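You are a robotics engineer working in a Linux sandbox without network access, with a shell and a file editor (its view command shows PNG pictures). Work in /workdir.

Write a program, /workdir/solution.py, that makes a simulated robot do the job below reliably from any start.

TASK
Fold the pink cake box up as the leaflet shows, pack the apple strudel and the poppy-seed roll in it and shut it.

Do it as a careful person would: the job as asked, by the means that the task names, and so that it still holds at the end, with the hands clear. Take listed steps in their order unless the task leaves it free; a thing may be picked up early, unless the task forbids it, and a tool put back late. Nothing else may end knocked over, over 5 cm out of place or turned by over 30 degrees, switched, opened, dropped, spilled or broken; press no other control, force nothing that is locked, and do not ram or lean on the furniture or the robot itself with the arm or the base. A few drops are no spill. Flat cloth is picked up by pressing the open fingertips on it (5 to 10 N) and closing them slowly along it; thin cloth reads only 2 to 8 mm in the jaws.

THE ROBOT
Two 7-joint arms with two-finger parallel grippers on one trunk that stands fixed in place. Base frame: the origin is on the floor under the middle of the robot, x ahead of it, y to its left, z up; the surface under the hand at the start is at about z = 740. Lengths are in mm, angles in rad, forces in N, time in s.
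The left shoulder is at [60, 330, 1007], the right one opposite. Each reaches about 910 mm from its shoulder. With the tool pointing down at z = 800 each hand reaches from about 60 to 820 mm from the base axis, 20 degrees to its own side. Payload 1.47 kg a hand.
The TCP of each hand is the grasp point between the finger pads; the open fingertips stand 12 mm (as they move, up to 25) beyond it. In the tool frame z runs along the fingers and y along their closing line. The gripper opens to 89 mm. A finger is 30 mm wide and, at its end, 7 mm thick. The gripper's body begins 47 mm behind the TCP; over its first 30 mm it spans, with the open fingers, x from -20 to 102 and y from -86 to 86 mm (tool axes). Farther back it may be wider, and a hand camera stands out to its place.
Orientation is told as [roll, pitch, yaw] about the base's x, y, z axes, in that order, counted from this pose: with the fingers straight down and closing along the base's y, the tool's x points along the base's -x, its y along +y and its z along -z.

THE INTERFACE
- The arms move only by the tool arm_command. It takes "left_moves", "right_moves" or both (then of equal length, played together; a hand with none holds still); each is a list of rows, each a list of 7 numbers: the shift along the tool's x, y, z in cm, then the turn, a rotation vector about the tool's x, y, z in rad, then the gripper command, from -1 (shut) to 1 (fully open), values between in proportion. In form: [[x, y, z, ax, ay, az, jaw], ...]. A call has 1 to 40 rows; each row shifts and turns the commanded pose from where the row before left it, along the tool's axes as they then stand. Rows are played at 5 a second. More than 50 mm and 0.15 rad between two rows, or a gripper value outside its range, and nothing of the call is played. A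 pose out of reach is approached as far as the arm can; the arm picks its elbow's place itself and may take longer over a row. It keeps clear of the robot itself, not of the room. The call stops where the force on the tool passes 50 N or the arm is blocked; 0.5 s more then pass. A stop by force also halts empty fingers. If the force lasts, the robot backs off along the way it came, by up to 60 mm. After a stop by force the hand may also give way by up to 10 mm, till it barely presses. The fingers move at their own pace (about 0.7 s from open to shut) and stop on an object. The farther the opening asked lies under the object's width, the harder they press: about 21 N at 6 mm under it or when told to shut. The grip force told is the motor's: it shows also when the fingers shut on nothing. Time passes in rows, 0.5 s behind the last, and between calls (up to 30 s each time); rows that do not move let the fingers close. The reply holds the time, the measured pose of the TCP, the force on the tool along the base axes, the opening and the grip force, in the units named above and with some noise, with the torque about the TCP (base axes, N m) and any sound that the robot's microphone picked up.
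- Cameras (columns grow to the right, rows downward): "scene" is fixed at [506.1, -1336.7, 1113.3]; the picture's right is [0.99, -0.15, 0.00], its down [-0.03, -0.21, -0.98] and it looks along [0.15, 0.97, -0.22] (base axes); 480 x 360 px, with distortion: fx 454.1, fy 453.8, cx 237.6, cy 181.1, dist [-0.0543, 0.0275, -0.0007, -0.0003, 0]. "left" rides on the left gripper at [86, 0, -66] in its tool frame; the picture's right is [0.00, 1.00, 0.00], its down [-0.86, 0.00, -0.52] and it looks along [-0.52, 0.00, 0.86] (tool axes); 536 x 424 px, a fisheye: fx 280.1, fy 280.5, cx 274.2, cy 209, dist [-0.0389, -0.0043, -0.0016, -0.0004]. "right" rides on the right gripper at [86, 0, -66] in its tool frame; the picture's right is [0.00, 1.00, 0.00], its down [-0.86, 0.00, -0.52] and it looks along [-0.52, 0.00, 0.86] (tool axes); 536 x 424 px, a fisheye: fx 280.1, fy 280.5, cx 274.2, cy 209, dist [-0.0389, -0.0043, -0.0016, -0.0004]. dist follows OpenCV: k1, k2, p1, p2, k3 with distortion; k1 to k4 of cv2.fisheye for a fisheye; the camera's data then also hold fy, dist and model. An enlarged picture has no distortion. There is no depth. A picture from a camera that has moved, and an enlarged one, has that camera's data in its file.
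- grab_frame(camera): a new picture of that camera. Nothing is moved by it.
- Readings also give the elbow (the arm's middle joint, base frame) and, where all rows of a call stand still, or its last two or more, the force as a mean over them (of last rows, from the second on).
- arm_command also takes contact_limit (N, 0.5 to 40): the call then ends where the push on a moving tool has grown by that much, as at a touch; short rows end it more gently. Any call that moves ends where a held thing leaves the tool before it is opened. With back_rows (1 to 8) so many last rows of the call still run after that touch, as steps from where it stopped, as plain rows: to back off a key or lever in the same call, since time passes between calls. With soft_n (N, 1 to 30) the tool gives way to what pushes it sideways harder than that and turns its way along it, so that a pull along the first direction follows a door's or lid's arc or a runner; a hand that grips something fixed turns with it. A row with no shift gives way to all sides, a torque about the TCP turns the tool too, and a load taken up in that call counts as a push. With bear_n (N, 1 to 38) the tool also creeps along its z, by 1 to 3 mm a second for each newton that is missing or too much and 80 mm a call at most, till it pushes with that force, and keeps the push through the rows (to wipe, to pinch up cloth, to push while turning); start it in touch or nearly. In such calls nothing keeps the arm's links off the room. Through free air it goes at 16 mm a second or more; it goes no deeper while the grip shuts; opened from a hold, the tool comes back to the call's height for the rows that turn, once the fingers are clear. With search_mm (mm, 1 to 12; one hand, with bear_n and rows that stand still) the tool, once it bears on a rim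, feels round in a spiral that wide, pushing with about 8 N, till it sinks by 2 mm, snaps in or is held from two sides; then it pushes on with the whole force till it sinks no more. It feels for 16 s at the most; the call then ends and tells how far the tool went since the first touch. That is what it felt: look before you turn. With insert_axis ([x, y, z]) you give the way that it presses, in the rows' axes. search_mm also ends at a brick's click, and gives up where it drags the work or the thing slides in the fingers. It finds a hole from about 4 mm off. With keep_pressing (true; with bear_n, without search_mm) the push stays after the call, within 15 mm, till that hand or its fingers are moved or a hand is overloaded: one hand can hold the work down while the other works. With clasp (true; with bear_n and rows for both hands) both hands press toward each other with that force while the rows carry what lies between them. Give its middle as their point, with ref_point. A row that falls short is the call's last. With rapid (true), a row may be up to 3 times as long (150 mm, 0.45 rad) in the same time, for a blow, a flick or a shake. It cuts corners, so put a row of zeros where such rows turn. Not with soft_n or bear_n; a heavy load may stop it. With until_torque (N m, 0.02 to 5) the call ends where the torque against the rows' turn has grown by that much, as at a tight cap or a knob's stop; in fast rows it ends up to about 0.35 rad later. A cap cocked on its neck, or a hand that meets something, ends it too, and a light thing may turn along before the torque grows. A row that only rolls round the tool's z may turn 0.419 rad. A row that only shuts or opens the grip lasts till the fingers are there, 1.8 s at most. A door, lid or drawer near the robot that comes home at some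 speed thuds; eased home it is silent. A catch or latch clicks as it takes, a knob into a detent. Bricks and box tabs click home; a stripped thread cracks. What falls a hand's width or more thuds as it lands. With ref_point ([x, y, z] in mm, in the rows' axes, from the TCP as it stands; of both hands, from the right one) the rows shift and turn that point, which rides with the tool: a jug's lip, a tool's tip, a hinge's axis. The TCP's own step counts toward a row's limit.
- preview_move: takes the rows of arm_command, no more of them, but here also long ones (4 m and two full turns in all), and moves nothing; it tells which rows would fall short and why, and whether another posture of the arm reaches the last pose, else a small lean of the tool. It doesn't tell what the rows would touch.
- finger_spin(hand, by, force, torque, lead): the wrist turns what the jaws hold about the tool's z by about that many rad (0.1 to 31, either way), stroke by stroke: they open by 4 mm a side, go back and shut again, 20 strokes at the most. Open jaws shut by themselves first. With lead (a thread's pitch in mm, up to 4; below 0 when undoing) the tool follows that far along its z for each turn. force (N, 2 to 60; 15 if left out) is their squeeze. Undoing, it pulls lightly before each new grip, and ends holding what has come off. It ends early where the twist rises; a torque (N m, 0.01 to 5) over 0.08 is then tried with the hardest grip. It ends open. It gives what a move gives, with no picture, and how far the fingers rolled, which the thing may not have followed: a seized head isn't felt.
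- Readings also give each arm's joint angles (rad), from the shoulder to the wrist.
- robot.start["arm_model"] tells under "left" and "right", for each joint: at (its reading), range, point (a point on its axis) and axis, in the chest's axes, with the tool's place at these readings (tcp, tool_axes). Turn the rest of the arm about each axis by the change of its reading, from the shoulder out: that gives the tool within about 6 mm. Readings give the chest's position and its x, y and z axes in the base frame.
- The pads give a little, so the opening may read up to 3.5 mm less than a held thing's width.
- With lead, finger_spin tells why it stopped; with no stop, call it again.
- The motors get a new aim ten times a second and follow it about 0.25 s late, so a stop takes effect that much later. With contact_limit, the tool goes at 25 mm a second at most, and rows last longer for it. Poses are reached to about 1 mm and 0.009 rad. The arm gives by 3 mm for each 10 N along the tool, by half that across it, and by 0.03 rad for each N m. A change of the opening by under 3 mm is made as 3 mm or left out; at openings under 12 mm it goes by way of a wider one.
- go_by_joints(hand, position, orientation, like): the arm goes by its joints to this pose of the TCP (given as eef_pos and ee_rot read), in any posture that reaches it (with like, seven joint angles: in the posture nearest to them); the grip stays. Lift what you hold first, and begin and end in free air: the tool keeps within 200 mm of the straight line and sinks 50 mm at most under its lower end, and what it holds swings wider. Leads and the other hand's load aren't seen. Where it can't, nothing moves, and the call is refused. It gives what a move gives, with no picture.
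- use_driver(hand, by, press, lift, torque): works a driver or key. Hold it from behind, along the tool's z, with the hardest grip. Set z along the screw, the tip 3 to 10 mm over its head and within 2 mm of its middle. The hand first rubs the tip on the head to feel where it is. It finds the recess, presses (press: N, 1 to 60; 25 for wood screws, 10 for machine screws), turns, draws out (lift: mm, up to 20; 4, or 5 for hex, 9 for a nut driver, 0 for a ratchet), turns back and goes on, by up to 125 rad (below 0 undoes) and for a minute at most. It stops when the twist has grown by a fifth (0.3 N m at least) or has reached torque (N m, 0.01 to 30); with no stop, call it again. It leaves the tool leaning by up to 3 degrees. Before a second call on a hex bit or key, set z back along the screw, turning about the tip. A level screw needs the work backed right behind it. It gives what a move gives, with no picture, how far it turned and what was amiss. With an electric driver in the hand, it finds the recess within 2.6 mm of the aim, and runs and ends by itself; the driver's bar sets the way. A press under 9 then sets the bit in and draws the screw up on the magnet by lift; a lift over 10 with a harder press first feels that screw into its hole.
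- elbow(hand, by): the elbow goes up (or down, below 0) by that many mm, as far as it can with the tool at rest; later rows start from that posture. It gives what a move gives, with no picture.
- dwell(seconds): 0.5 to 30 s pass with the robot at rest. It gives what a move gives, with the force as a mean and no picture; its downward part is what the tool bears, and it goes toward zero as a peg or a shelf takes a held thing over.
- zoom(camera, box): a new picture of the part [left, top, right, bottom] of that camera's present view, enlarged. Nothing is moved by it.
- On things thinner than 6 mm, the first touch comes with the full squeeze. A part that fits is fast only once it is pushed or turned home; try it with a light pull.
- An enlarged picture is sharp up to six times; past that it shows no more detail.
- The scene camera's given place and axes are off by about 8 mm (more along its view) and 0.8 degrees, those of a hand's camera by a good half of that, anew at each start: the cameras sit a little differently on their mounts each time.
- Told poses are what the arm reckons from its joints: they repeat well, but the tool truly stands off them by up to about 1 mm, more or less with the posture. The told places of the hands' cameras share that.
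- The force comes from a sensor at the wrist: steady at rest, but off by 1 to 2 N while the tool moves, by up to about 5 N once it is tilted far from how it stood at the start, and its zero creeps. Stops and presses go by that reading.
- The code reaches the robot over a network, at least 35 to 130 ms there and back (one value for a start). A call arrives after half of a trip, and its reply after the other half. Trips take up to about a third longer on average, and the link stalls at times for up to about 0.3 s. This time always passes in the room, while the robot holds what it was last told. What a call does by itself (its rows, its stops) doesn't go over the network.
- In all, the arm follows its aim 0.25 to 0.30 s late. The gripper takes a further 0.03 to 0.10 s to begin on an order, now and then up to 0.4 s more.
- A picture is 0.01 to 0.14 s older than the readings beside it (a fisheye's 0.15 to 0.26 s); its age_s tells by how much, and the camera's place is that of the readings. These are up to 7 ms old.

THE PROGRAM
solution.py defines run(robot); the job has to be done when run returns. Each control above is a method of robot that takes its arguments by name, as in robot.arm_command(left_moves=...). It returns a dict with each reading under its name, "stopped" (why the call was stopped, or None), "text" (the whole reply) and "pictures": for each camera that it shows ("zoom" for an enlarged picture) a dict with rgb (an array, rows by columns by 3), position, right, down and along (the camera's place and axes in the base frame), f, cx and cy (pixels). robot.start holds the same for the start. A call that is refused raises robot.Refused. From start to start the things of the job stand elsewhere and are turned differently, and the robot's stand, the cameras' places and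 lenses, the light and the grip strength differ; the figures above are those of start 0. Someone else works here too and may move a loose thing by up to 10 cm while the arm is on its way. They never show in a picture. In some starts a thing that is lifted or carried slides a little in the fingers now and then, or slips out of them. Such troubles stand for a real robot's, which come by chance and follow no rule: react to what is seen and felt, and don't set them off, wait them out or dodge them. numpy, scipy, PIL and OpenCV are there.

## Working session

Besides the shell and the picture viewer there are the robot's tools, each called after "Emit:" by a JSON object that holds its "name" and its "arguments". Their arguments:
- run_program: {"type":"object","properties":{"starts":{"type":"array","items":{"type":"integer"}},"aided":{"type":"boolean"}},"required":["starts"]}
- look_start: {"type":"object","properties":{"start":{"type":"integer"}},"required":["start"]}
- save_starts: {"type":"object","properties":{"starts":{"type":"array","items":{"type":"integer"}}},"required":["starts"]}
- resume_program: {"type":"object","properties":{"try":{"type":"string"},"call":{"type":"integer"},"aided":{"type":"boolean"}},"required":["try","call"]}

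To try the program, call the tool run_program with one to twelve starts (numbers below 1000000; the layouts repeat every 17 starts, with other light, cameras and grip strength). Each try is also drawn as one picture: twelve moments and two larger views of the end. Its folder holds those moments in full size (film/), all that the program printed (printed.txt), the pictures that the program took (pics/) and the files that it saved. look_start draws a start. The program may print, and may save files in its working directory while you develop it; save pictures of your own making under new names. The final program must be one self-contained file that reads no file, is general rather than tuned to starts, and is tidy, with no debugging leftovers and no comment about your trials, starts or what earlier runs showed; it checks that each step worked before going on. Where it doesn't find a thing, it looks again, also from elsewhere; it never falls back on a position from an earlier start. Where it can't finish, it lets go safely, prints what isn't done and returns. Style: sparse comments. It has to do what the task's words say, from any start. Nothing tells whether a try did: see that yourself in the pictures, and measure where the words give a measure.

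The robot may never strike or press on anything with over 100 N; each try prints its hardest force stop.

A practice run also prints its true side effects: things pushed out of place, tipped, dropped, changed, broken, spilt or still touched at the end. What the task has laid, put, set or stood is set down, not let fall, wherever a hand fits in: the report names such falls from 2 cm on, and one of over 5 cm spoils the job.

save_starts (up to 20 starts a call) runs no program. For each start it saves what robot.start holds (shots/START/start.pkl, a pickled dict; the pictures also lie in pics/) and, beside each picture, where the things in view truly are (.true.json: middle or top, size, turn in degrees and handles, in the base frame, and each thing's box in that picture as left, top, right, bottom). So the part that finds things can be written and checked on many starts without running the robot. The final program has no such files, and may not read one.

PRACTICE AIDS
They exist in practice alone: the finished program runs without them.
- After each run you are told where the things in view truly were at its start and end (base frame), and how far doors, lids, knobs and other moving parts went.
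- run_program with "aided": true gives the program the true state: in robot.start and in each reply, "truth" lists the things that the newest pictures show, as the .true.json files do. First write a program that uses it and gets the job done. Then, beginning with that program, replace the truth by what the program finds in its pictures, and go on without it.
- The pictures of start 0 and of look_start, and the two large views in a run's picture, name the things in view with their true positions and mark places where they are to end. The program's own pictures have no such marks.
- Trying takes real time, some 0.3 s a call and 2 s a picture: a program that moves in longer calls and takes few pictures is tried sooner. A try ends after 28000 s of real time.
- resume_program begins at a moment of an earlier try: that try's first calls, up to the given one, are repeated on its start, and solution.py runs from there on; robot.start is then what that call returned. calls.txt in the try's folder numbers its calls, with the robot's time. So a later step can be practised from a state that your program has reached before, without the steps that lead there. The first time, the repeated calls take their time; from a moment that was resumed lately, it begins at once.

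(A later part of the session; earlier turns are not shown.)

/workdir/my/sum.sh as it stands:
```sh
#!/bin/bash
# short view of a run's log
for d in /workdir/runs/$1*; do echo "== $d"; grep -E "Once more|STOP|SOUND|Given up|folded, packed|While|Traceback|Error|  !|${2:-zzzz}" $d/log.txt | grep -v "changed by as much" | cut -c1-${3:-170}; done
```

Emit:
{"name": "run_program", "arguments": {"starts": [9,10,11,12,13,16,2,7], "aided": true}}

```text
start 9: the program ran to its end; ended at 771 s after 407 calls; force stops 0; side effects: none; picture: runs/077_start9/film.png
truly, at the start (base frame, mm): pink cake box middle [621.0, -102.0, 741.0], turned -160.0 degrees; apple strudel middle [715.0, 288.0, 769.0], turned -125.0 degrees; pink cake box inside top [621.0, -104.0, 743.0], turned -160.0 degrees; poppy-seed roll middle [667.0, 219.0, 769.0], turned -125.0 degrees; pink cake box right back ear middle [554.0, -255.0, 741.0], turned to 0.0 degrees (shut 90.0, open 0.0); pink cake box back wall middle [663.0, -215.0, 741.0], turned to -0.0 degrees (shut 90.0, open 0.0); pink cake box right side middle [512.0, -142.0, 741.0], turned to 0.0 degrees (shut 90.0, open 0.0); pink cake box right lid wing middle [605.0, -363.0, 741.0], turned to 0.0 degrees (shut 90.0, open 0.0); pink cake box lid middle [703.0, -324.0, 741.0], turned to 0.0 degrees (shut 90.0, open 0.0); pink cake box left back ear middle [771.0, -175.0, 741.0], turned to 0.0 degrees (shut 90.0, open 0.0); pink cake box left side middle [729.0, -62.0, 741.0], turned to 0.0 degrees (shut 90.0, open 0.0); pink cake box left lid wing middle [803.0, -290.0, 741.0], turned to 0.0 degrees (shut 90.0, open 0.0); pink cake box right front ear middle [470.0, -27.0, 741.0], turned to -0.0 degrees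 (shut 90.0, open 0.0); pink cake box front wall middle [579.0, 11.0, 741.0], turned to -0.0 degrees (shut 90.0, open 0.0); pink cake box lid flap middle [741.0, -428.0, 741.0], turned to 0.0 degrees (shut 90.0, open 0.0); pink cake box wall top middle [570.0, 37.0, 741.0], turned to -0.0 degrees (shut 90.0, open 0.0)
truly, at the end (base frame, mm): pink cake box middle [560.0, -122.0, 741.0], turned -178.0 degrees; apple strudel middle [560.0, -90.0, 758.0], turned -89.0 degrees; pink cake box inside top [560.0, -124.0, 743.0], turned -178.0 degrees; poppy-seed roll middle [559.0, -165.0, 758.0], turned -89.0 degrees; cooling board middle [691.0, 254.0, 747.0], turned -125.0 degrees; pink cake box right back ear middle [498.0, -218.0, 766.0], turned to 89.4 degrees (shut 90.0, open 0.0); pink cake box back wall middle [563.0, -220.0, 766.0], turned to 87.4 degrees (shut 90.0, open 0.0)
truly, parts that move: pink cake box right back ear turns from 90 (shut) to 0 (open) degrees: 0 at the start, -68.1 to 164.5 on the way, 89.4 at the end; pink cake box back wall turns from 90 (shut) to 0 (open) degrees: -0 at the start, -0.2 to 90.5 on the way, 87.4 at the end; pink cake box right side turns from 90 (shut) to 0 (open) degrees: 0 at the start, -1.6 to 157.6 on the way, 89.8 at the end; pink cake box right lid wing turns from 90 (shut) to 0 (open) degrees: 0 at the start, -0.1 to 154.9 on the way, 89.9 at the end; pink cake box lid turns from 90 (shut) to 0 (open) degrees: 0 at the start, -0.4 to 93.3 on the way, 93.3 at the end; pink cake box left back ear turns from 90 (shut) to 0 (open) degrees: 0 at the start, -75.6 to 165.2 on the way, 89.4 at the end; pink cake box left side turns from 90 (shut) to 0 (open) degrees: 0 at the start, 0 to 160 on the way, 90.4 at the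 end; pink cake box left lid wing turns from 90 (shut) to 0 (open) degrees: 0 at the start, 0 to 156.7 on the way, 91.1 at the end
The box is folded, packed and shut.

start 10: the program ran to its end; ended at 759 s after 404 calls; force stops 0; side effects: none; picture: runs/077_start10/film.png
truly, at the start (base frame, mm): pink cake box middle [547.0, -302.0, 741.0], turned 169.0 degrees; apple strudel middle [711.0, 74.0, 769.0], turned 178.0 degrees; pink cake box inside top [547.0, -304.0, 743.0], turned 169.0 degrees; poppy-seed roll middle [627.0, 77.0, 769.0], turned 178.0 degrees; pink cake box right back ear middle [412.0, -399.0, 741.0], turned to 0.0 degrees (shut 90.0, open 0.0); pink cake box right side middle [434.0, -281.0, 741.0], turned to 0.0 degrees (shut 90.0, open 0.0); pink cake box back wall middle [525.0, -421.0, 741.0], turned to -0.0 degrees (shut 90.0, open 0.0); pink cake box right lid wing middle [399.0, -518.0, 741.0], turned to 0.0 degrees (shut 90.0, open 0.0); pink cake box lid middle [504.0, -534.0, 741.0], turned to 0.0 degrees (shut 90.0, open 0.0); folded green t-shirt middle [648.0, 670.0, 771.0], turned -89.0 degrees; pink cake box right front ear middle [456.0, -160.0, 741.0], turned to -0.0 degrees (shut 90.0, open 0.0); pink cake box left back ear middle [639.0, -442.0, 741.0], turned to 0.0 degrees (shut 90.0, open 0.0); folded blue t-shirt middle [640.0, 661.0, 750.0], turned -91.0 degrees; pink cake box front wall middle [570.0, -183.0, 741.0], turned to -0.0 degrees (shut 90.0, open 0.0); pink cake box left side middle [661.0, -323.0, 741.0], turned to 0.0 degrees (shut 90.0, open 0.0); pink cake box left lid wing middle [607.0, -557.0, 741.0], turned to 0.0 degrees (shut 90.0, open 0.0)
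truly, at the end (base frame, mm): pink cake box middle [511.0, -154.0, 741.0], turned -180.0 degrees; apple strudel middle [512.0, -122.0, 758.0], turned -90.0 degrees; pink cake box inside top [511.0, -155.0, 743.0], turned -180.0 degrees; poppy-seed roll middle [511.0, -198.0, 758.0], turned -90.0 degrees; pink cake box right back ear middle [447.0, -247.0, 766.0], turned to 89.4 degrees (shut 90.0, open 0.0); pink cake box back wall middle [512.0, -251.0, 766.0], turned to 87.4 degrees (shut 90.0, open 0.0); pink cake box left back ear middle [576.0, -247.0, 765.0], turned to 89.4 degrees (shut 90.0, open 0.0)
truly, parts that move: pink cake box right back ear turns from 90 (shut) to 0 (open) degrees: 0 at the start, -63.6 to 163.3 on the way, 89.4 at the end; pink cake box right side turns from 90 (shut) to 0 (open) degrees: 0 at the start, -0.2 to 156.2 on the way, 89.5 at the end; pink cake box back wall turns from 90 (shut) to 0 (open) degrees: -0 at the start, -0.1 to 90.5 on the way, 87.4 at the end; pink cake box right lid wing turns from 90 (shut) to 0 (open) degrees: 0 at the start, -0.2 to 156.6 on the way, 90.8 at the end; pink cake box lid turns from 90 (shut) to 0 (open) degrees: 0 at the start, -0.2 to 93.1 on the way, 93.1 at the end; pink cake box right front ear turns from 90 (shut) to 0 (open) degrees: -0 at the start, -63.6 to 166.2 on the way, 89.6 at the end; pink cake box left back ear turns from 90 (shut) to 0 (open) degrees: 0 at the start, -76.4 to 164.9 on the way, 89.4 at the end; pink cake box front wall turns from 90 (shut) to 0 (open) degrees: -0 at the start, -0.1 to 90.6 on the way, 89.4 at the end
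The box is folded, packed and shut.

start 11: the program ran to its end; ended at 833 s after 439 calls; force stops 0; side effects: none; picture: runs/077_start11/film.png
truly, at the start (base frame, mm): pink cake box middle [560.0, -107.0, 741.0], turned 157.0 degrees; apple strudel middle [594.0, 257.0, 769.0], turned 1.0 degrees; pink cake box inside top [560.0, -109.0, 743.0], turned 157.0 degrees; poppy-seed roll middle [678.0, 259.0, 769.0], turned 1.0 degrees; cooling board middle [636.0, 258.0, 747.0], turned 1.0 degrees; pink cake box inner wall middle [628.0, 54.0, 741.0], turned to 0.0 degrees (shut 90.0, open 0.0); pink cake box right front ear middle [501.0, 50.0, 741.0], turned to -0.0 degrees (shut 90.0, open 0.0); pink cake box wall top middle [618.0, 29.0, 741.0], turned to -0.0 degrees (shut 90.0, open 0.0); pink cake box front wall middle [607.0, 4.0, 741.0], turned to -0.0 degrees (shut 90.0, open 0.0); pink cake box right back ear middle [407.0, -174.0, 741.0], turned to 0.0 degrees (shut 90.0, open 0.0); pink cake box right side middle [454.0, -63.0, 741.0], turned to 0.0 degrees (shut 90.0, open 0.0); pink cake box right lid wing middle [370.0, -287.0, 741.0], turned to 0.0 degrees (shut 90.0, open 0.0); pink cake box back wall middle [514.0, -219.0, 741.0], turned to -0.0 degrees (shut 90.0, open 0.0); pink cake box left front ear middle [714.0, -39.0, 741.0], turned to -0.0 degrees (shut 90.0, open 0.0); pink cake box lid middle [469.0, -325.0, 741.0], turned to 0.0 degrees (shut 90.0, open 0.0); leaven crock middle [960.0, 350.0, 821.0], turned -90.0 degrees
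truly, at the end (base frame, mm): pink cake box middle [537.0, -127.0, 741.0], turned 180.0 degrees; apple strudel middle [533.0, -170.0, 758.0], turned 89.0 degrees; pink cake box inside top [537.0, -129.0, 743.0], turned 180.0 degrees; poppy-seed roll middle [537.0, -96.0, 758.0], turned 89.0 degrees; pink cake box right back ear middle [472.0, -220.0, 765.0], turned to 89.4 degrees (shut 90.0, open 0.0); pink cake box back wall middle [536.0, -225.0, 766.0], turned to 87.4 degrees (shut 90.0, open 0.0)
truly, parts that move: pink cake box inner wall turns from 90 (shut) to 0 (open) degrees: 0 at the start, 0 to 109 on the way, 85.4 at the end; pink cake box right front ear turns from 90 (shut) to 0 (open) degrees: -0 at the start, -68.2 to 165.7 on the way, 89.6 at the end; pink cake box wall top turns from 90 (shut) to 0 (open) degrees: -0 at the start, -0 to 97.9 on the way, 93.7 at the end; pink cake box front wall turns from 90 (shut) to 0 (open) degrees: -0 at the start, -0.1 to 90.9 on the way, 89.4 at the end; pink cake box right back ear turns from 90 (shut) to 0 (open) degrees: 0 at the start, -68.2 to 166.5 on the way, 89.4 at the end; pink cake box right side turns from 90 (shut) to 0 (open) degrees: 0 at the start, 0 to 157.6 on the way, 90.3 at the end; pink cake box right lid wing turns from 90 (shut) to 0 (open) degrees: 0 at the start, 0 to 155.7 on the way, 90.3 at the end; pink cake box back wall turns from 90 (shut) to 0 (open) degrees: -0 at the start, -0.1 to 90.5 on the way, 87.4 at the end
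The box is folded, packed and shut.

start 12: the program ran to its end; ended at 854 s after 436 calls; force stops 0; side effects: none; picture: runs/077_start12/film.png
truly, at the start (base frame, mm): pink cake box middle [641.0, -218.0, 741.0], turned 174.0 degrees; apple strudel middle [583.0, 194.0, 769.0], turned 48.0 degrees; pink cake box inside top [640.0, -220.0, 743.0], turned 174.0 degrees; poppy-seed roll middle [639.0, 256.0, 769.0], turned 48.0 degrees; folded green t-shirt middle [648.0, 770.0, 771.0], turned -89.0 degrees; pink cake box right side middle [526.0, -205.0, 741.0], turned to 0.0 degrees (shut 90.0, open 0.0); pink cake box right back ear middle [512.0, -325.0, 741.0], turned to 0.0 degrees (shut 90.0, open 0.0); folded blue t-shirt middle [640.0, 761.0, 750.0], turned -91.0 degrees; pink cake box right front ear middle [539.0, -84.0, 741.0], turned to -0.0 degrees (shut 90.0, open 0.0); pink cake box right lid wing middle [509.0, -444.0, 741.0], turned to 0.0 degrees (shut 90.0, open 0.0); pink cake box back wall middle [627.0, -338.0, 741.0], turned to -0.0 degrees (shut 90.0, open 0.0)
truly, at the end (base frame, mm): pink cake box middle [513.0, -126.0, 741.0], turned -179.0 degrees; apple strudel middle [514.0, -169.0, 758.0], turned 91.0 degrees; pink cake box inside top [513.0, -128.0, 743.0], turned -179.0 degrees; poppy-seed roll middle [512.0, -93.0, 758.0], turned 91.0 degrees; cooling board middle [611.0, 225.0, 747.0], turned 48.0 degrees; pink cake box right back ear middle [451.0, -221.0, 765.0], turned to 89.4 degrees (shut 90.0, open 0.0); pink cake box back wall middle [515.0, -224.0, 766.0], turned to 87.4 degrees (shut 90.0, open 0.0)
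truly, parts that move: pink cake box right side turns from 90 (shut) to 0 (open) degrees: 0 at the start, -0.3 to 158.2 on the way, 90.1 at the end; pink cake box right back ear turns from 90 (shut) to 0 (open) degrees: 0 at the start, -70 to 164.8 on the way, 89.4 at the end; pink cake box right front ear turns from 90 (shut) to 0 (open) degrees: -0 at the start, -70.1 to 164.8 on the way, 89.6 at the end; pink cake box right lid wing turns from 90 (shut) to 0 (open) degrees: 0 at the start, -0.1 to 157.9 on the way, 90.5 at the end; pink cake box back wall turns from 90 (shut) to 0 (open) degrees: -0 at the start, -0.2 to 90.5 on the way, 87.4 at the end; pink cake box lid flap turns from 90 (shut) to 0 (open) degrees: 0 at the start, 0 to 136.5 on the way, 86.7 at the end; pink cake box lid turns from 90 (shut) to 0 (open) degrees: 0 at the start, -0.4 to 92.9 on the way, 92.9 at the end; pink cake box left lid wing turns from 90 (shut) to 0 (open) degrees: 0 at the start, 0 to 157.4 on the way, 90.1 at the end
The box is folded, packed and shut.

start 13: the program ran to its end; ended at 832 s after 437 calls; force stops 0; side effects: none; picture: runs/077_start13/film.png
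truly, at the start (base frame, mm): pink cake box middle [621.0, -140.0, 741.0], turned 144.0 degrees; apple strudel middle [615.0, 191.0, 769.0], turned 129.0 degrees; pink cake box inside top [620.0, -142.0, 743.0], turned 144.0 degrees; poppy-seed roll middle [562.0, 256.0, 769.0], turned 129.0 degrees; pink cake box right back ear middle [457.0, -170.0, 741.0], turned to 0.0 degrees (shut 90.0, open 0.0); pink cake box right side middle [527.0, -72.0, 741.0], turned to 0.0 degrees (shut 90.0, open 0.0); pink cake box back wall middle [550.0, -238.0, 741.0], turned to -0.0 degrees (shut 90.0, open 0.0); pink cake box right lid wing middle [394.0, -272.0, 741.0], turned to 0.0 degrees (shut 90.0, open 0.0); cooling board middle [589.0, 223.0, 747.0], turned 129.0 degrees; pink cake box lid middle [482.0, -331.0, 741.0], turned to 0.0 degrees (shut 90.0, open 0.0); pink cake box right front ear middle [599.0, 27.0, 741.0], turned to -0.0 degrees (shut 90.0, open 0.0); pink cake box front wall middle [692.0, -42.0, 741.0], turned to -0.0 degrees (shut 90.0, open 0.0); pink cake box left back ear middle [644.0, -305.0, 741.0], turned to 0.0 degrees (shut 90.0, open 0.0); pink cake box left side middle [714.0, -208.0, 741.0], turned to 0.0 degrees (shut 90.0, open 0.0); pink cake box wall top middle [708.0, -20.0, 741.0], turned to -0.0 degrees (shut 90.0, open 0.0); pink cake box left lid wing middle [566.0, -396.0, 741.0], turned to 0.0 degrees (shut 90.0, open 0.0)
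truly, at the end (base frame, mm): pink cake box middle [515.0, -127.0, 741.0], turned 179.0 degrees; apple strudel middle [515.0, -95.0, 758.0], turned 88.0 degrees; pink cake box inside top [515.0, -129.0, 743.0], turned 179.0 degrees; poppy-seed roll middle [515.0, -172.0, 758.0], turned 88.0 degrees; cooling board middle [589.0, 223.0, 747.0], turned 129.0 degrees; pink cake box right back ear middle [449.0, -220.0, 765.0], turned to 89.4 degrees (shut 90.0, open 0.0); pink cake box back wall middle [513.0, -225.0, 766.0], turned to 87.5 degrees (shut 90.0, open 0.0)
truly, parts that move: pink cake box right back ear turns from 90 (shut) to 0 (open) degrees: 0 at the start, -68.7 to 164.8 on the way, 89.4 at the end; pink cake box right side turns from 90 (shut) to 0 (open) degrees: 0 at the start, -0.3 to 157.8 on the way, 90 at the end; pink cake box back wall turns from 90 (shut) to 0 (open) degrees: -0 at the start, -0.2 to 90.5 on the way, 87.5 at the end; pink cake box right lid wing turns from 90 (shut) to 0 (open) degrees: 0 at the start, -0.2 to 156 on the way, 90.4 at the end; pink cake box lid turns from 90 (shut) to 0 (open) degrees: 0 at the start, -0.2 to 94 on the way, 94 at the end; pink cake box right front ear turns from 90 (shut) to 0 (open) degrees: -0 at the start, -68.7 to 165.5 on the way, 89.6 at the end; pink cake box front wall turns from 90 (shut) to 0 (open) degrees: -0 at the start, -0.1 to 90.6 on the way, 89.4 at the end; pink cake box left back ear turns from 90 (shut) to 0 (open) degrees: 0 at the start, -76.5 to 164.7 on the way, 89.4 at the end
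The box is folded, packed and shut.

start 16: the program ran to its end; ended at 780 s after 401 calls; force stops 0; side effects: none; picture: runs/077_start16/film.png
truly, at the start (base frame, mm): pink cake box middle [520.0, -252.0, 741.0], turned 177.0 degrees; apple strudel middle [514.0, 87.0, 769.0], turned 40.0 degrees; pink cake box inside top [520.0, -254.0, 743.0], turned 177.0 degrees; poppy-seed roll middle [578.0, 141.0, 769.0], turned 40.0 degrees; pink cake box right back ear middle [398.0, -365.0, 741.0], turned to 0.0 degrees (shut 90.0, open 0.0); pink cake box back wall middle [513.0, -372.0, 741.0], turned to -0.0 degrees (shut 90.0, open 0.0); pink cake box right side middle [405.0, -245.0, 741.0], turned to 0.0 degrees (shut 90.0, open 0.0); pink cake box right lid wing middle [400.0, -485.0, 741.0], turned to 0.0 degrees (shut 90.0, open 0.0); pink cake box lid middle [506.0, -488.0, 741.0], turned to 0.0 degrees (shut 90.0, open 0.0); pink cake box left back ear middle [628.0, -379.0, 741.0], turned to 0.0 degrees (shut 90.0, open 0.0); pink cake box left lid wing middle [612.0, -497.0, 741.0], turned to 0.0 degrees (shut 90.0, open 0.0); pink cake box left side middle [636.0, -259.0, 741.0], turned to 0.0 degrees (shut 90.0, open 0.0); cooling board middle [546.0, 114.0, 747.0], turned 40.0 degrees; pink cake box right front ear middle [412.0, -123.0, 741.0], turned to -0.0 degrees (shut 90.0, open 0.0); pink cake box lid flap middle [500.0, -599.0, 741.0], turned to 0.0 degrees (shut 90.0, open 0.0); pink cake box front wall middle [527.0, -131.0, 741.0], turned to -0.0 degrees (shut 90.0, open 0.0)
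truly, at the end (base frame, mm): pink cake box middle [539.0, -134.0, 741.0], turned 180.0 degrees; apple strudel middle [541.0, -176.0, 758.0], turned 89.0 degrees; pink cake box inside top [539.0, -135.0, 743.0], turned 180.0 degrees; poppy-seed roll middle [540.0, -102.0, 758.0], turned 89.0 degrees; cooling board middle [546.0, 114.0, 747.0], turned 40.0 degrees; pink cake box right back ear middle [474.0, -227.0, 765.0], turned to 89.4 degrees (shut 90.0, open 0.0); pink cake box back wall middle [539.0, -231.0, 766.0], turned to 87.4 degrees (shut 90.0, open 0.0)
truly, parts that move: pink cake box right back ear turns from 90 (shut) to 0 (open) degrees: 0 at the start, -66.6 to 164.7 on the way, 89.4 at the end; pink cake box back wall turns from 90 (shut) to 0 (open) degrees: -0 at the start, -0.1 to 90.5 on the way, 87.4 at the end; pink cake box right side turns from 90 (shut) to 0 (open) degrees: 0 at the start, 0 to 157.2 on the way, 89.9 at the end; pink cake box right lid wing turns from 90 (shut) to 0 (open) degrees: 0 at the start, 0 to 155.8 on the way, 90 at the end; pink cake box lid turns from 90 (shut) to 0 (open) degrees: 0 at the start, -0.2 to 92.7 on the way, 92.7 at the end; pink cake box left back ear turns from 90 (shut) to 0 (open) degrees: 0 at the start, -76.2 to 164.4 on the way, 89.4 at the end; pink cake box left lid wing turns from 90 (shut) to 0 (open) degrees: 0 at the start, 0 to 158.1 on the way, 91.3 at the end; pink cake box left side turns from 90 (shut) to 0 (open) degrees: 0 at the start, 0 to 160.2 on the way, 90 at the end
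The box is folded, packed and shut.

start 2: the program ran to its end; ended at 770 s after 412 calls; force stops 0; side effects: none; picture: runs/077_start2/film.png
truly, at the start (base frame, mm): pink cake box middle [652.0, -252.0, 741.0], turned 179.0 degrees; apple strudel middle [463.0, 154.0, 769.0], turned -11.0 degrees; pink cake box inside top [652.0, -254.0, 743.0], turned 179.0 degrees; poppy-seed roll middle [545.0, 138.0, 769.0], turned -11.0 degrees; cooling board middle [504.0, 146.0, 747.0], turned -11.0 degrees; pink cake box right back ear middle [534.0, -370.0, 741.0], turned to 0.0 degrees (shut 90.0, open 0.0); pink cake box right side middle [536.0, -250.0, 741.0], turned to 0.0 degrees (shut 90.0, open 0.0); pink cake box right lid wing middle [541.0, -489.0, 741.0], turned to 0.0 degrees (shut 90.0, open 0.0); pink cake box back wall middle [650.0, -373.0, 741.0], turned to -0.0 degrees (shut 90.0, open 0.0); pink cake box lid middle [647.0, -488.0, 741.0], turned to 0.0 degrees (shut 90.0, open 0.0); pink cake box right front ear middle [539.0, -127.0, 741.0], turned to -0.0 degrees (shut 90.0, open 0.0); pink cake box front wall middle [654.0, -131.0, 741.0], turned to -0.0 degrees (shut 90.0, open 0.0); pink cake box left back ear middle [765.0, -374.0, 741.0], turned to 0.0 degrees (shut 90.0, open 0.0); pink cake box inner wall middle [656.0, -77.0, 741.0], turned to 0.0 degrees (shut 90.0, open 0.0); pink cake box lid flap middle [645.0, -599.0, 741.0], turned to 0.0 degrees (shut 90.0, open 0.0); pink cake box wall top middle [655.0, -104.0, 741.0], turned to -0.0 degrees (shut 90.0, open 0.0)
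truly, at the end (base frame, mm): pink cake box middle [541.0, -127.0, 741.0], turned -179.0 degrees; apple strudel middle [533.0, -169.0, 758.0], turned 87.0 degrees; pink cake box inside top [541.0, -129.0, 743.0], turned -179.0 degrees; poppy-seed roll middle [542.0, -95.0, 758.0], turned 91.0 degrees; cooling board middle [504.0, 146.0, 747.0], turned -11.0 degrees; pink cake box right back ear middle [478.0, -222.0, 765.0], turned to 89.4 degrees (shut 90.0, open 0.0); pink cake box back wall middle [543.0, -225.0, 766.0], turned to 87.4 degrees (shut 90.0, open 0.0)
truly, parts that move: pink cake box right back ear turns from 90 (shut) to 0 (open) degrees: 0 at the start, -69.6 to 165.6 on the way, 89.4 at the end; pink cake box right side turns from 90 (shut) to 0 (open) degrees: 0 at the start, 0 to 158.1 on the way, 90.4 at the end; pink cake box right lid wing turns from 90 (shut) to 0 (open) degrees: 0 at the start, 0 to 156.1 on the way, 90 at the end; pink cake box back wall turns from 90 (shut) to 0 (open) degrees: -0 at the start, -0.1 to 90.5 on the way, 87.4 at the end; pink cake box lid turns from 90 (shut) to 0 (open) degrees: 0 at the start, -0.4 to 93.5 on the way, 93.5 at the end; pink cake box right front ear turns from 90 (shut) to 0 (open) degrees: -0 at the start, -69.6 to 163.3 on the way, 89.6 at the end; pink cake box front wall turns from 90 (shut) to 0 (open) degrees: -0 at the start, -0.1 to 90.6 on the way, 89.4 at the end; pink cake box left back ear turns from 90 (shut) to 0 (open) degrees: 0 at the start, -76.5 to 166.2 on the way, 89.4 at the end
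Once more: the pastry is not in the fingers
The box is folded, packed and shut.

start 7: the program ran to its end; ended at 810 s after 437 calls; force stops 0; side effects: none; picture: runs/077_start7/film.png
truly, at the start (base frame, mm): pink cake box middle [645.0, -90.0, 741.0], turned -171.0 degrees; apple strudel middle [701.0, 249.0, 769.0], turned -29.0 degrees; pink cake box inside top [645.0, -92.0, 743.0], turned -171.0 degrees; poppy-seed roll middle [774.0, 208.0, 769.0], turned -29.0 degrees; pink cake box right side middle [531.0, -107.0, 741.0], turned to 0.0 degrees (shut 90.0, open 0.0); pink cake box right back ear middle [549.0, -226.0, 741.0], turned to 0.0 degrees (shut 90.0, open 0.0); pink cake box right front ear middle [512.0, 14.0, 741.0], turned to -0.0 degrees (shut 90.0, open 0.0); pink cake box right lid wing middle [577.0, -343.0, 741.0], turned to 0.0 degrees (shut 90.0, open 0.0); pink cake box back wall middle [663.0, -209.0, 741.0], turned to -0.0 degrees (shut 90.0, open 0.0); pink cake box front wall middle [627.0, 30.0, 741.0], turned to -0.0 degrees (shut 90.0, open 0.0); pink cake box wall top middle [622.0, 57.0, 741.0], turned to -0.0 degrees (shut 90.0, open 0.0); pink cake box lid middle [681.0, -323.0, 741.0], turned to 0.0 degrees (shut 90.0, open 0.0); pink cake box inner wall middle [618.0, 83.0, 741.0], turned to 0.0 degrees (shut 90.0, open 0.0)
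truly, at the end (base frame, mm): pink cake box middle [563.0, -125.0, 741.0], turned 180.0 degrees; apple strudel middle [563.0, -168.0, 758.0], turned -90.0 degrees; pink cake box inside top [563.0, -126.0, 743.0], turned 180.0 degrees; poppy-seed roll middle [562.0, -93.0, 758.0], turned -90.0 degrees; pink cake box right back ear middle [498.0, -218.0, 765.0], turned to 89.4 degrees (shut 90.0, open 0.0); pink cake box back wall middle [563.0, -222.0, 766.0], turned to 87.4 degrees (shut 90.0, open 0.0)
truly, parts that move: pink cake box right side turns from 90 (shut) to 0 (open) degrees: 0 at the start, -0.2 to 157.7 on the way, 90 at the end; pink cake box right back ear turns from 90 (shut) to 0 (open) degrees: 0 at the start, -68.2 to 164.6 on the way, 89.4 at the end; pink cake box right front ear turns from 90 (shut) to 0 (open) degrees: -0 at the start, -68.2 to 165.4 on the way, 89.6 at the end; pink cake box right lid wing turns from 90 (shut) to 0 (open) degrees: 0 at the start, -0.2 to 155.6 on the way, 90.1 at the end; pink cake box back wall turns from 90 (shut) to 0 (open) degrees: -0 at the start, -0.2 to 90.5 on the way, 87.4 at the end; pink cake box front wall turns from 90 (shut) to 0 (open) degrees: -0 at the start, -0.1 to 90.7 on the way, 89.4 at the end; pink cake box wall top turns from 90 (shut) to 0 (open) degrees: -0 at the start, -0 to 97.7 on the way, 92.9 at the end; pink cake box lid turns from 90 (shut) to 0 (open) degrees: 0 at the start, -0.3 to 93.6 on the way, 93.6 at the end
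The box is folded, packed and shut.
```

```bash
cd /workdir; sed -n '/wall up/,/lid up/p' runs/077_start2/log.txt | head -40 | cut -c1-170; my/sum.sh 077 'rolled|in hand' 110 | grep -v click; grep -h "pried" runs/077*/log.txt | grep " lid=" | cut -c1-130
```

```text
536 wall up p=[  -0.2 -111.6   98. ] e=[-0.2  0.5  2.2] F=[-0.  -1.6  1.2] w=0.0 Rbear=88 lid=58 bwall=70 Lbear=89 |541 -127 1
    v32 pink  share=0.87 doubt=1.3 err=[ 0.6  1.6 -0.1] inner wall=90/85 lid=37/29
    v33 pink  share=0.99 doubt=1.2 err=[ 0.6  0.9 -0. ] inner wall=90/85
    v34 apple share=0.85 doubt=1.6 err=[-2.  -0.1  0. ] -0
    v34 apple share=0.85 doubt=1.5 err=[-2.  -0.1  0. ] -0
    v34 apple share=0.56 doubt=1.9 err=[ -0.7   4.  -14. ] 0
    v34 apple share=0.54 doubt=1.8 err=[ -0.8   3.5 -14. ] 0
    v35 apple share=0.58 doubt=1.4 err=[-1.3  3.3  0. ] -0
   grip 46.8 2.2 [ 0.4 -0.3  2.4]
589 in hand  4.0 Rbear=86 lid=29 bwall=31 Lbear=85 |541 -127 1
    v36 pink  share=1.00 doubt=1.1 err=[-0.7 -0.9 -0.3]
  STOP stopped in row 2 (left hand): the held thing left the tool; the commanded pose is now the measured one
   grip 46.0 0.0 [-0.4  0.1  0. ]
   grip 46.0 0.0 [-0.3  0.1  0.2]
Once more: the pastry is not in the fingers
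    v37 pink  share=1.00 doubt=1.2 err=[ 0.6  1.5 -0. ] inner wall=90/85
    v38 apple share=0.95 doubt=1.8 err=[ 0.3 -0.2  0. ] -0
    v38 apple share=0.94 doubt=1.6 err=[ 0.3 -0.1  0. ] -0
    v39 pink  share=0.98 doubt=1.2 err=[ 0.6  1.2 -0. ] inner wall=90/85
    v40 poppy share=0.90 doubt=1.7 err=[-1.2 -0.1  0. ] -0
    v40 poppy share=0.90 doubt=1.6 err=[-1.2 -0.1  0. ] -0
    v40 poppy share=0.44 doubt=2.5 err=[ -0.4   3.8 -14. ] -1
    v40 poppy share=0.49 doubt=2.3 err=[  0.2   3.3 -14. ] -1
    v41 poppy share=0.81 doubt=1.3 err=[-1.   2.2  0. ] -0
   grip 46.8 2.0 [-0.1  0.1  0.4]
657 in hand  2.0  |541 -127 1
    v42 pink  share=0.86 doubt=1.4 err=[-0.8 -0.  -0.4]
  STOP stopped in row 11 (left hand): the force on the tool changed by as much as was asked; the commanded pose now lies on the row's line, as far along as the tool got
664 down p=[ 0.1 32.  30.9] e=[ 0.1  0.1 -0.2] F=[-0.1  0.2 -1.1] w=46.8  |541 -127 1
    v43 pink  share=1.00 doubt=1.1 err=[ 0.6  1.5 -0.1] inner wall=90/85
    v44 poppy share=0.91 doubt=1.5 err=[-0.6 -1.1  0. ] -0
    v44 poppy share=0.91 doubt=1.4 err=[-0.5 -1.1  0. ] -0
    v45 pink  share=0.99 doubt=1.2 err=[ 0.4  1.5 -0. ] inner wall=90/85
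    v46 pink  share=0.80 doubt=0.6 err=[-3.3 -1.4 -0.1]
707 lid up p=[  -0.3 -165.7   80.3] e=[-0.3 -0.  -0. ] F=[ 0.2  0.3 -0.2] w=0.0 lid=36 bwall=42 |541 -127 1
711 wall up p=[  0.  -80.3  95.1] e=[0.  0.1 0.3] F=[ 0.2 -0.5  1.4] w=0.0 Rbear=90 lid=55 bwall=90 Lbear=90 |541 -126 1
713 lid down p=[ -0.2 -72.4  90.5] e=[-0.2  0.4  0.9] F=[ 0.1 -1.2  1.6] w=0.0 lid=65 |541 -126 1
718 forked p=[ -0.4  87.5 122.8] e=[-0.4  0.5  0.3] F=[0.  0.2 0.9] w=35.6 lid=71 |541 -126 1
722 backed p=[   0.2 -122.6   57.7] e=[0.2 0.5 0.6] F=[ 0.2  0.5 -0.3] w=0.0  |541 -126 1
724 bent p=[  0.4  72.9 111.5] e=[ 0.4  0.7 -0.2] F=[0.4 2.4 1.4] w=35.9 lidflap=99 lid=77 bwall=86 |541 -127 1
== /workdir/runs/077_start10
  STOP stopped in row 8 (left hand): the held thing left the tool; the commanded pose is now the measured one
585 in hand  0.0 lid=28 Rbear=84 bwall=31 |512 -152 0
643 in hand  0.0  |512 -152 0
The box is folded, packed and shut.
== /workdir/runs/077_start11
647 in hand  0.0 lid=28 bwall=31 Rbear=86 Lbear=85 |537 -127 0
714 in hand  1.0  |537 -127 0
The box is folded, packed and shut.
== /workdir/runs/077_start12
  STOP stopped in row 6 (left hand): the held thing left the tool; the commanded pose is now the measured one
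669 in hand  1.0 lid=30 Rbear=85 bwall=31 Lbear=86 |512 -126 2
734 in hand  1.0  |512 -126 2
The box is folded, packed and shut.
== /workdir/runs/077_start13
  STOP stopped in row 8 (left hand): the held thing left the tool; the commanded pose is now the measured one
653 in hand  1.0 lid=28 bwall=31 Lbear=85 Rbear=85 |515 -127 -1
712 in hand  1.0  |515 -127 -1
The box is folded, packed and shut.
== /workdir/runs/077_start16
  STOP stopped in row 8 (left hand): the held thing left the tool; the commanded pose is now the measured one
599 in hand  2.0 lid=28 Rbear=85 bwall=31 Lbear=85 |539 -133 0
660 in hand  1.0  |539 -133 0
The box is folded, packed and shut.
== /workdir/runs/077_start2
589 in hand  4.0 Rbear=86 lid=29 bwall=31 Lbear=85 |541 -127 1
  STOP stopped in row 2 (left hand): the held thing left the tool; the commanded pose is now the measured one
Once more: the pastry is not in the fingers
657 in hand  2.0  |541 -127 1
The box is folded, packed and shut.
== /workdir/runs/077_start7
637 in hand  -1.0 Rbear=85 bwall=31 lid=29 |563 -125 0
696 in hand  0.0  |563 -125 0
The box is folded, packed and shut.
== /workdir/runs/077_start9
591 in hand  1.0 Rbear=85 bwall=31 lid=28 |560 -122 2
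652 in hand  2.0  |560 -122 2
The box is folded, packed and shut.
520 pried p=[  -0.9 -245.7  186.3] e=[ 1.4 -2.2  5.3] F=[-0.6 -5.7  9.7] w=0.0 2.4 lid=62 lidflap=79 |512 -151 0
581 pried p=[  -0.5 -246.4  186. ] e=[ 1.8 -2.1  4.9] F=[ 0.9 -5.6  7.3] w=0.0 2.2 lidflap=79 lid=61 |537 -126 0
602 pried p=[  -2.1 -248.5  186.1] e=[ 0.7 -3.3  5. ] F=[-0.7 -5.2  7.9] w=0.0 -0.0 lidflap=80 lid=62 |513 -126 1
588 pried p=[  -1.8 -247.   186.2] e=[ 1.  -3.   4.9] F=[ 0.2 -5.5  7. ] w=0.0 1.3 lidflap=79 lid=61 |515 -127 -1
533 pried p=[  -1.5 -246.3  186.5] e=[ 1.  -3.3  5.5] F=[-0.2 -5.9  8.4] w=0.0 1.4 lidflap=79 lid=62 |539 -133 0
523 pried p=[  -0.9 -246.3  186.9] e=[ 1.6 -2.7  6. ] F=[-0.2 -5.4  8.3] w=0.0 0.7 lidflap=79 lid=62 |541 -127 1
573 pried p=[  -0.1 -248.   185.8] e=[ 1.9 -3.1  5. ] F=[ 1.1 -5.3  7. ] w=0.0 1.0 lidflap=78 lid=61 |563 -125 0
526 pried p=[  -1.4 -246.8  186.1] e=[ 0.9 -3.3  5.4] F=[ 1.3 -5.1  6.8] w=0.0 1.6 lid=61 lidflap=79 |560 -121 2
```

View /workdir/runs/077_start2/film.png

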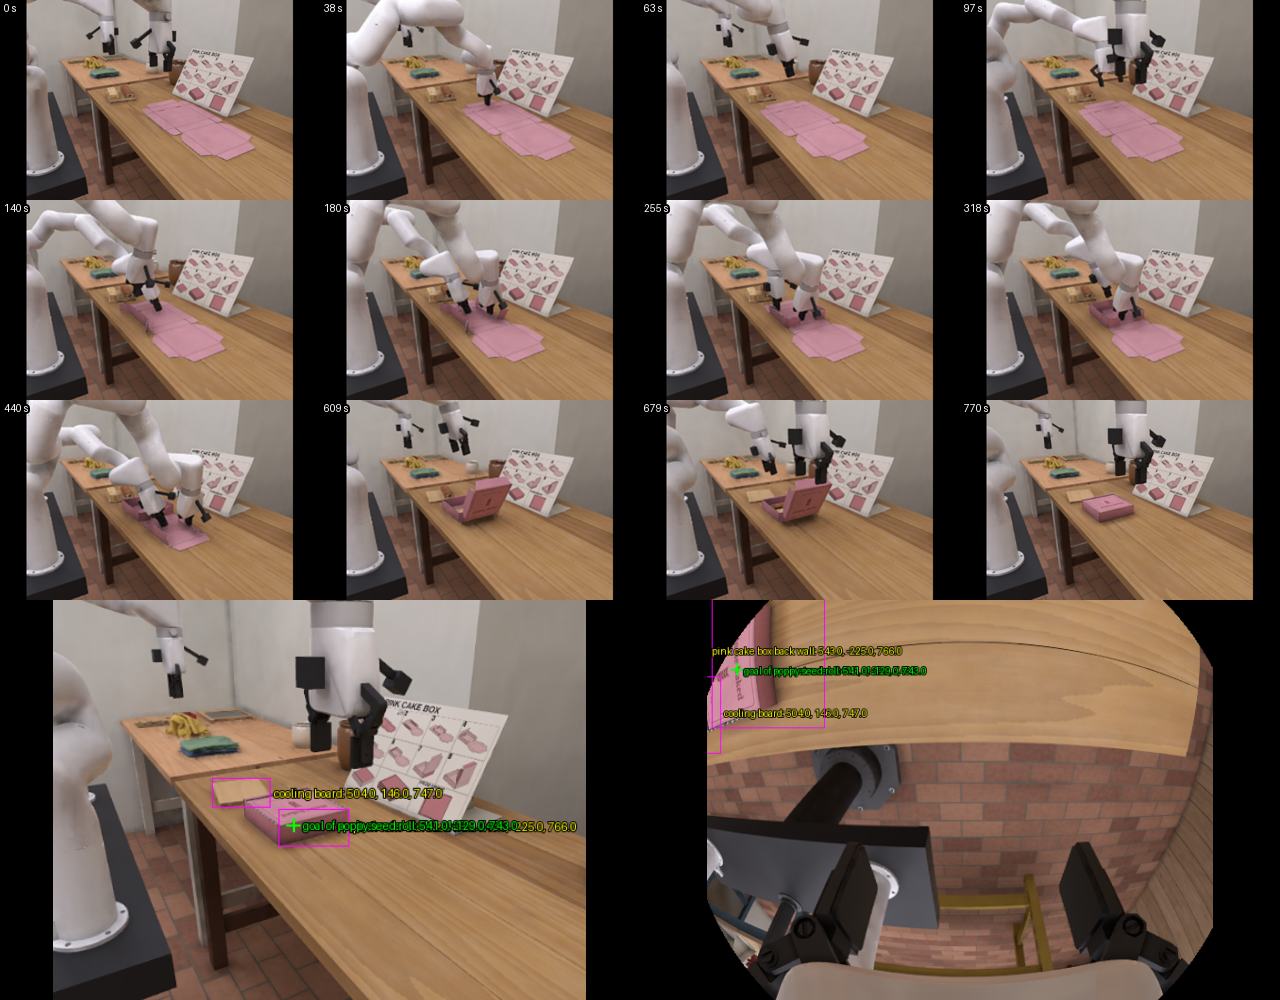

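```bash
cd /workdir; ls; ls my; wc -l my/*.py; cat my/build.sh; cat my/a_motion.py
```

```text
__pycache__
my
pics
runs
shots
solution.py
start0
a_motion.py
all_left_0.png
all_left_1.png
all_right_0.png
all_right_1.png
all_scene_0.png
all_scene_1.png
b_vision.py
blank.png
build.sh
c_job.py
c_job_old.py
c_job_v2.py
c_job_v3.py
cam.py
cz.py
d_run.py
data.py
dev.py
full.py
geo.py
kin.py
lay.py
leaf.png
lib0.py
lib0_old.py
m.png
m2.png
mk.py
mont.py
r1.py
state.py
sum.sh
t1.py
t2.py
t3.py
t4.py
t5.py
t6.py
t7.py
t8.py
vis.py
x.py
   227 my/a_motion.py
   316 my/b_vision.py
   711 my/c_job.py
   164 my/c_job_old.py
   294 my/c_job_v2.py
   654 my/c_job_v3.py
    22 my/cam.py
    33 my/cz.py
    17 my/d_run.py
     8 my/data.py
    94 my/dev.py
     8 my/full.py
    18 my/geo.py
    35 my/kin.py
    27 my/lay.py
   140 my/lib0.py
   140 my/lib0_old.py
    11 my/mk.py
    13 my/mont.py
    29 my/r1.py
     8 my/state.py
    18 my/t1.py
    26 my/t2.py
    27 my/t3.py
     6 my/t4.py
    24 my/t5.py
    11 my/t6.py
    11 my/t7.py
    21 my/t8.py
    34 my/vis.py
    56 my/x.py
  3203 total
#!/bin/bash
# usage: build.sh < run-part
cd /workdir; cat my/a_motion.py my/b_vision.py my/c_job.py my/dev.py > solution.py; cat >> solution.py; python3 -m py_compile solution.py
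import re
from functools import partial

import cv2
import numpy as np
from scipy import ndimage
from scipy.optimize import least_squares
from scipy.spatial.transform import Rotation as Rot

X, Y, Z = np.eye(3)
DOWN = np.diag([-1.0, 1.0, -1.0])
HANDS = ('left', 'right')
OTHER = {'left': 'right', 'right': 'left'}
JOINT_GIVE = np.array([0.2, 0.7, 2.0, 1.0, 5.7, 3.6, 0.0]) * 1e-6


class Upset(Exception):
    """A step went wrong and is to be begun again."""


class Failed(Exception):
    """The job cannot be finished."""


def vec(*v):
    return np.array(v, float)


def unit(v):
    return v / np.linalg.norm(v)


def sin(deg):
    return np.sin(np.radians(deg))


def cos(deg):
    return np.cos(np.radians(deg))


def turn(axis, deg):
    return Rot.from_rotvec(np.radians(deg) * unit(axis)).as_matrix()


def upright(camera_side):
    """Tool axes with the fingers down and the camera on the given side."""
    x = unit(camera_side * vec(1, 1, 0))
    return np.array([x, np.cross(-Z, x), -Z]).T


def leaning(R, toward, deg):
    return turn(np.cross(Z, toward), deg) @ R


def raised(pose, by):
    return pose[0] + by * Z, pose[1], pose[2]


def tip_length(width):
    """How far the fingertips stand beyond the TCP at this opening."""
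    return np.sqrt(55.0 ** 2 - (width / 2 - 9) ** 2) - 29.9


def tip_corner(R, way):
    """From the TCP to that corner of the shut fingers' end which leads along the way."""
    return R @ (vec(15, 7, 0) * np.clip(R.T @ way * 20, -1, 1) + vec(0, 0, tip_length(0)))


def cut_into_rows(start, poses, step):
    """The way from the start through the poses in short steps: as poses, and as rows for the robot."""
    (p, R, width), way, rows = start, [], []
    for target, tool, opening in poses:
        spin = Rot.from_matrix(R.T @ tool).as_rotvec()
        n = int(np.ceil(max(np.linalg.norm(target - p) / step, np.linalg.norm(spin) / 0.13, 1e-9)))
        for i in range(1, n + 1):
            jaw = width + (opening - width) * i / n
            rows.append([float(v) for v in (*(R.T @ (target - p) / n / 10), *(spin / n), np.clip(jaw / 44.5 - 1, -1, 1))])
            R = R @ Rot.from_rotvec(spin / n).as_matrix()
            way.append((p + (target - p) * i / n, R, jaw))
        p, R, width = way[-1] = target, tool, opening
    return way, rows


class Arm:
    """Kinematics of one arm, to ask for postures that are far from the joints' ends."""

    def __init__(self, model, chest):
        self.zero = np.array(model['at'])
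        self.points = np.array(model['point']) + chest
        self.axes = np.array([unit(np.array(a, float)) for a in model['axis']])
        self.tcp = np.array(model['tcp']) + chest
        self.tool = Rot.from_matrix(np.array(model['tool_axes']).T).as_matrix()
        self.shoulder = self.points[0]

    def forward(self, q):
        R, t, points, axes = np.eye(3), np.zeros(3), [], []
        for point, axis, angle in zip(self.points, self.axes, q - self.zero):
            points.append(R @ point + t)
            axes.append(R @ axis)
            E = cv2.Rodrigues(axis * angle)[0]
            t, R = t + R @ (point - E @ point), R @ E
        return R @ self.tcp + t, R @ self.tool, np.array(points), np.array(axes)

    def posture(self, p, R):
        wrist = p - 247 * R[:, 2] - self.shoulder
        heading, sign = np.arctan2(wrist[1], wrist[0]), np.sign(self.axes[0, 2])
        roll = (heading - np.arctan2(R[1, 0], R[0, 0]) + np.pi) % (2 * np.pi) - np.pi
        q = vec(sign * heading, 0.3, 0, 1.5, 0, 1.2, sign * roll)
        for i in range(50):
            at, tool, points, axes = self.forward(q)
            error = np.r_[(p - at) / 300, cv2.Rodrigues(R @ tool.T)[0].ravel()]
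            J = np.vstack([np.cross(axes, at - points).T / 300, axes.T])
            inverse = J.T @ np.linalg.inv(J @ J.T + 1e-4 * np.eye(6))
            step = inverse @ error
            if i < 38:
                step -= (np.eye(7) - inverse @ J) @ (q * vec(0, 0, 0.4, 0, 0.2, 0, 0))
            q += step * min(1, 0.4 / (np.abs(step).max() + 1e-9))
        return q


class Motion:
    """Moves the hands through poses (position, tool axes, opening) given in the base frame."""

    def __init__(self, robot):
        self.robot, self.now = robot, robot.start
        chest = np.array(robot.start['chest position'], float)
        self.arm = {h: Arm(robot.start['arm_model'][h], chest) for h in HANDS}
        self.aim = {h: (*self.pose(h), min(self.width(h), 89)) for h in HANDS}
        self.last, self.parked, self.clicks = 'left', set(), 0

    def note(self, reply):
        if 'left_eef_pos' in reply:
            self.now = reply
        self.clicks += sum(line.count('click') for line in reply['text'].splitlines() if line.startswith('heard'))
        return reply

    def call(self, control, **arguments):
        try:
            return self.note(getattr(self.robot, control)(**arguments))
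        except self.robot.Refused as refusal:
            raise Upset(str(refusal))

    def pose(self, hand):
        R = Rot.from_euler('xyz', self.now[hand + '_ee_rot']).as_matrix() @ DOWN
        return np.array(self.now[hand + '_eef_pos'], float), R

    def width(self, hand):
        return self.now[hand + '_gripper_width']

    def force(self, hand):
        return np.array(self.now[hand + '_ft_force'], float)

    def sync(self, hand):
        self.aim[hand] = (*self.pose(hand), self.aim[hand][2])

    def against(self, hand, pose, force):
        """What to ask for, so that the arm stands at the pose while the force bears on the fingertips."""
        p, R, opening = pose
        at, _, points, axes = self.arm[hand].forward(np.array(self.now[hand + '_joint angles']))
        J = np.vstack([np.cross(axes, at - points).T, axes.T])
        give = J @ (JOINT_GIVE * (J.T @ np.r_[force, np.cross(24 * R[:, 2], force)]))
        shift = give[:3] + 0.06 * force + 0.3 * R[:, 2] * (R[:, 2] @ force)
        return p - shift, Rot.from_rotvec(-give[3:]).as_matrix() @ R, opening

    def go(self, hand, *poses, step=40, **options):
        """Runs straight through the poses."""
        self.last = hand
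        self.parked.discard(hand)
        for _ in range(20):
            way, rows = cut_into_rows(self.aim[hand], poses, step)
            reply = self.call('arm_command', **{hand + '_moves': rows[:40]}, **options)
            stop = reply['stopped'] or ''
            done = int(re.search(r'row (\d+)', stop)[1]) - 1 if 'left the tool' in stop else min(len(rows), 40)
            self.aim[hand] = target = way[min(done, len(way) - 1, 39)]
            if stop or 'approached as far as' in reply['text']:
                for halted in HANDS if 'is now the measured one' in stop else [hand]:
                    self.sync(halted)
                if 'left the tool' in stop:
                    self.carry_on(hand)
                elif stop or np.linalg.norm(self.aim[hand][0] - target[0]) > 12:
                    raise Upset(stop or f'the {hand} hand fell short of a pose')
            poses = way[done:]
            if not poses:
                return
        raise Upset(f'the {hand} hand is stopped again and again')

    def carry_on(self, hand):
        """Called where the robot tells that something has left the fingers, as card that they only brush does."""

    def shift(self, hand, by, **options):
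        p, R, opening = self.aim[hand]
        self.go(hand, (p + by, R, opening), **options)

    def jaws(self, hand, opening):
        p, R, _ = self.aim[hand]
        self.go(hand, *[(p, R, opening)] * 2)

    def travel(self, hand, pose):
        """Goes through free air to the pose, in a fresh posture."""
        p, R, opening = pose
        self.parked.discard(hand)
        self.call('go_by_joints', hand=hand, position=p.tolist(), like=self.arm[hand].posture(p, R).tolist(),
                  orientation=Rot.from_matrix(R @ DOWN).as_euler('xyz').tolist())
        if self.now['stopped']:
            self.sync(hand)
            raise Upset(self.now['stopped'])
        self.aim[hand] = p, R, self.aim[hand][2]
        if abs(opening - self.aim[hand][2]) > 1:
            self.jaws(hand, opening)

    def park(self, hand):
        if hand not in self.parked:
            self.travel(hand, (vec(400, 380 if hand == 'left' else -540, 1030), upright(X), self.aim[hand][2]))
            self.parked.add(hand)

    def lean_needed(self, hand, point, upright_reach=680):
        """The way to the shoulder, and by how much the tool must lean that way to reach the point."""
        way = (self.arm[hand].shoulder - point) * vec(1, 1, 0)
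        return unit(way), float(np.degrees(np.arcsin(np.clip((np.linalg.norm(way) - upright_reach) / 271, 0, 0.82))))

    def lean_along(self, hand, point, way, least=0):
        """By how much the tool must lean along the way to reach the point."""
        offset = (point - self.arm[hand].shoulder) * vec(1, 1, 0)
        return next((a for a in range(least, 40) if np.linalg.norm(offset + 271 * sin(a) * way) < 660), 40)

    def wait(self, seconds):
        self.call('dwell', seconds=seconds)
```

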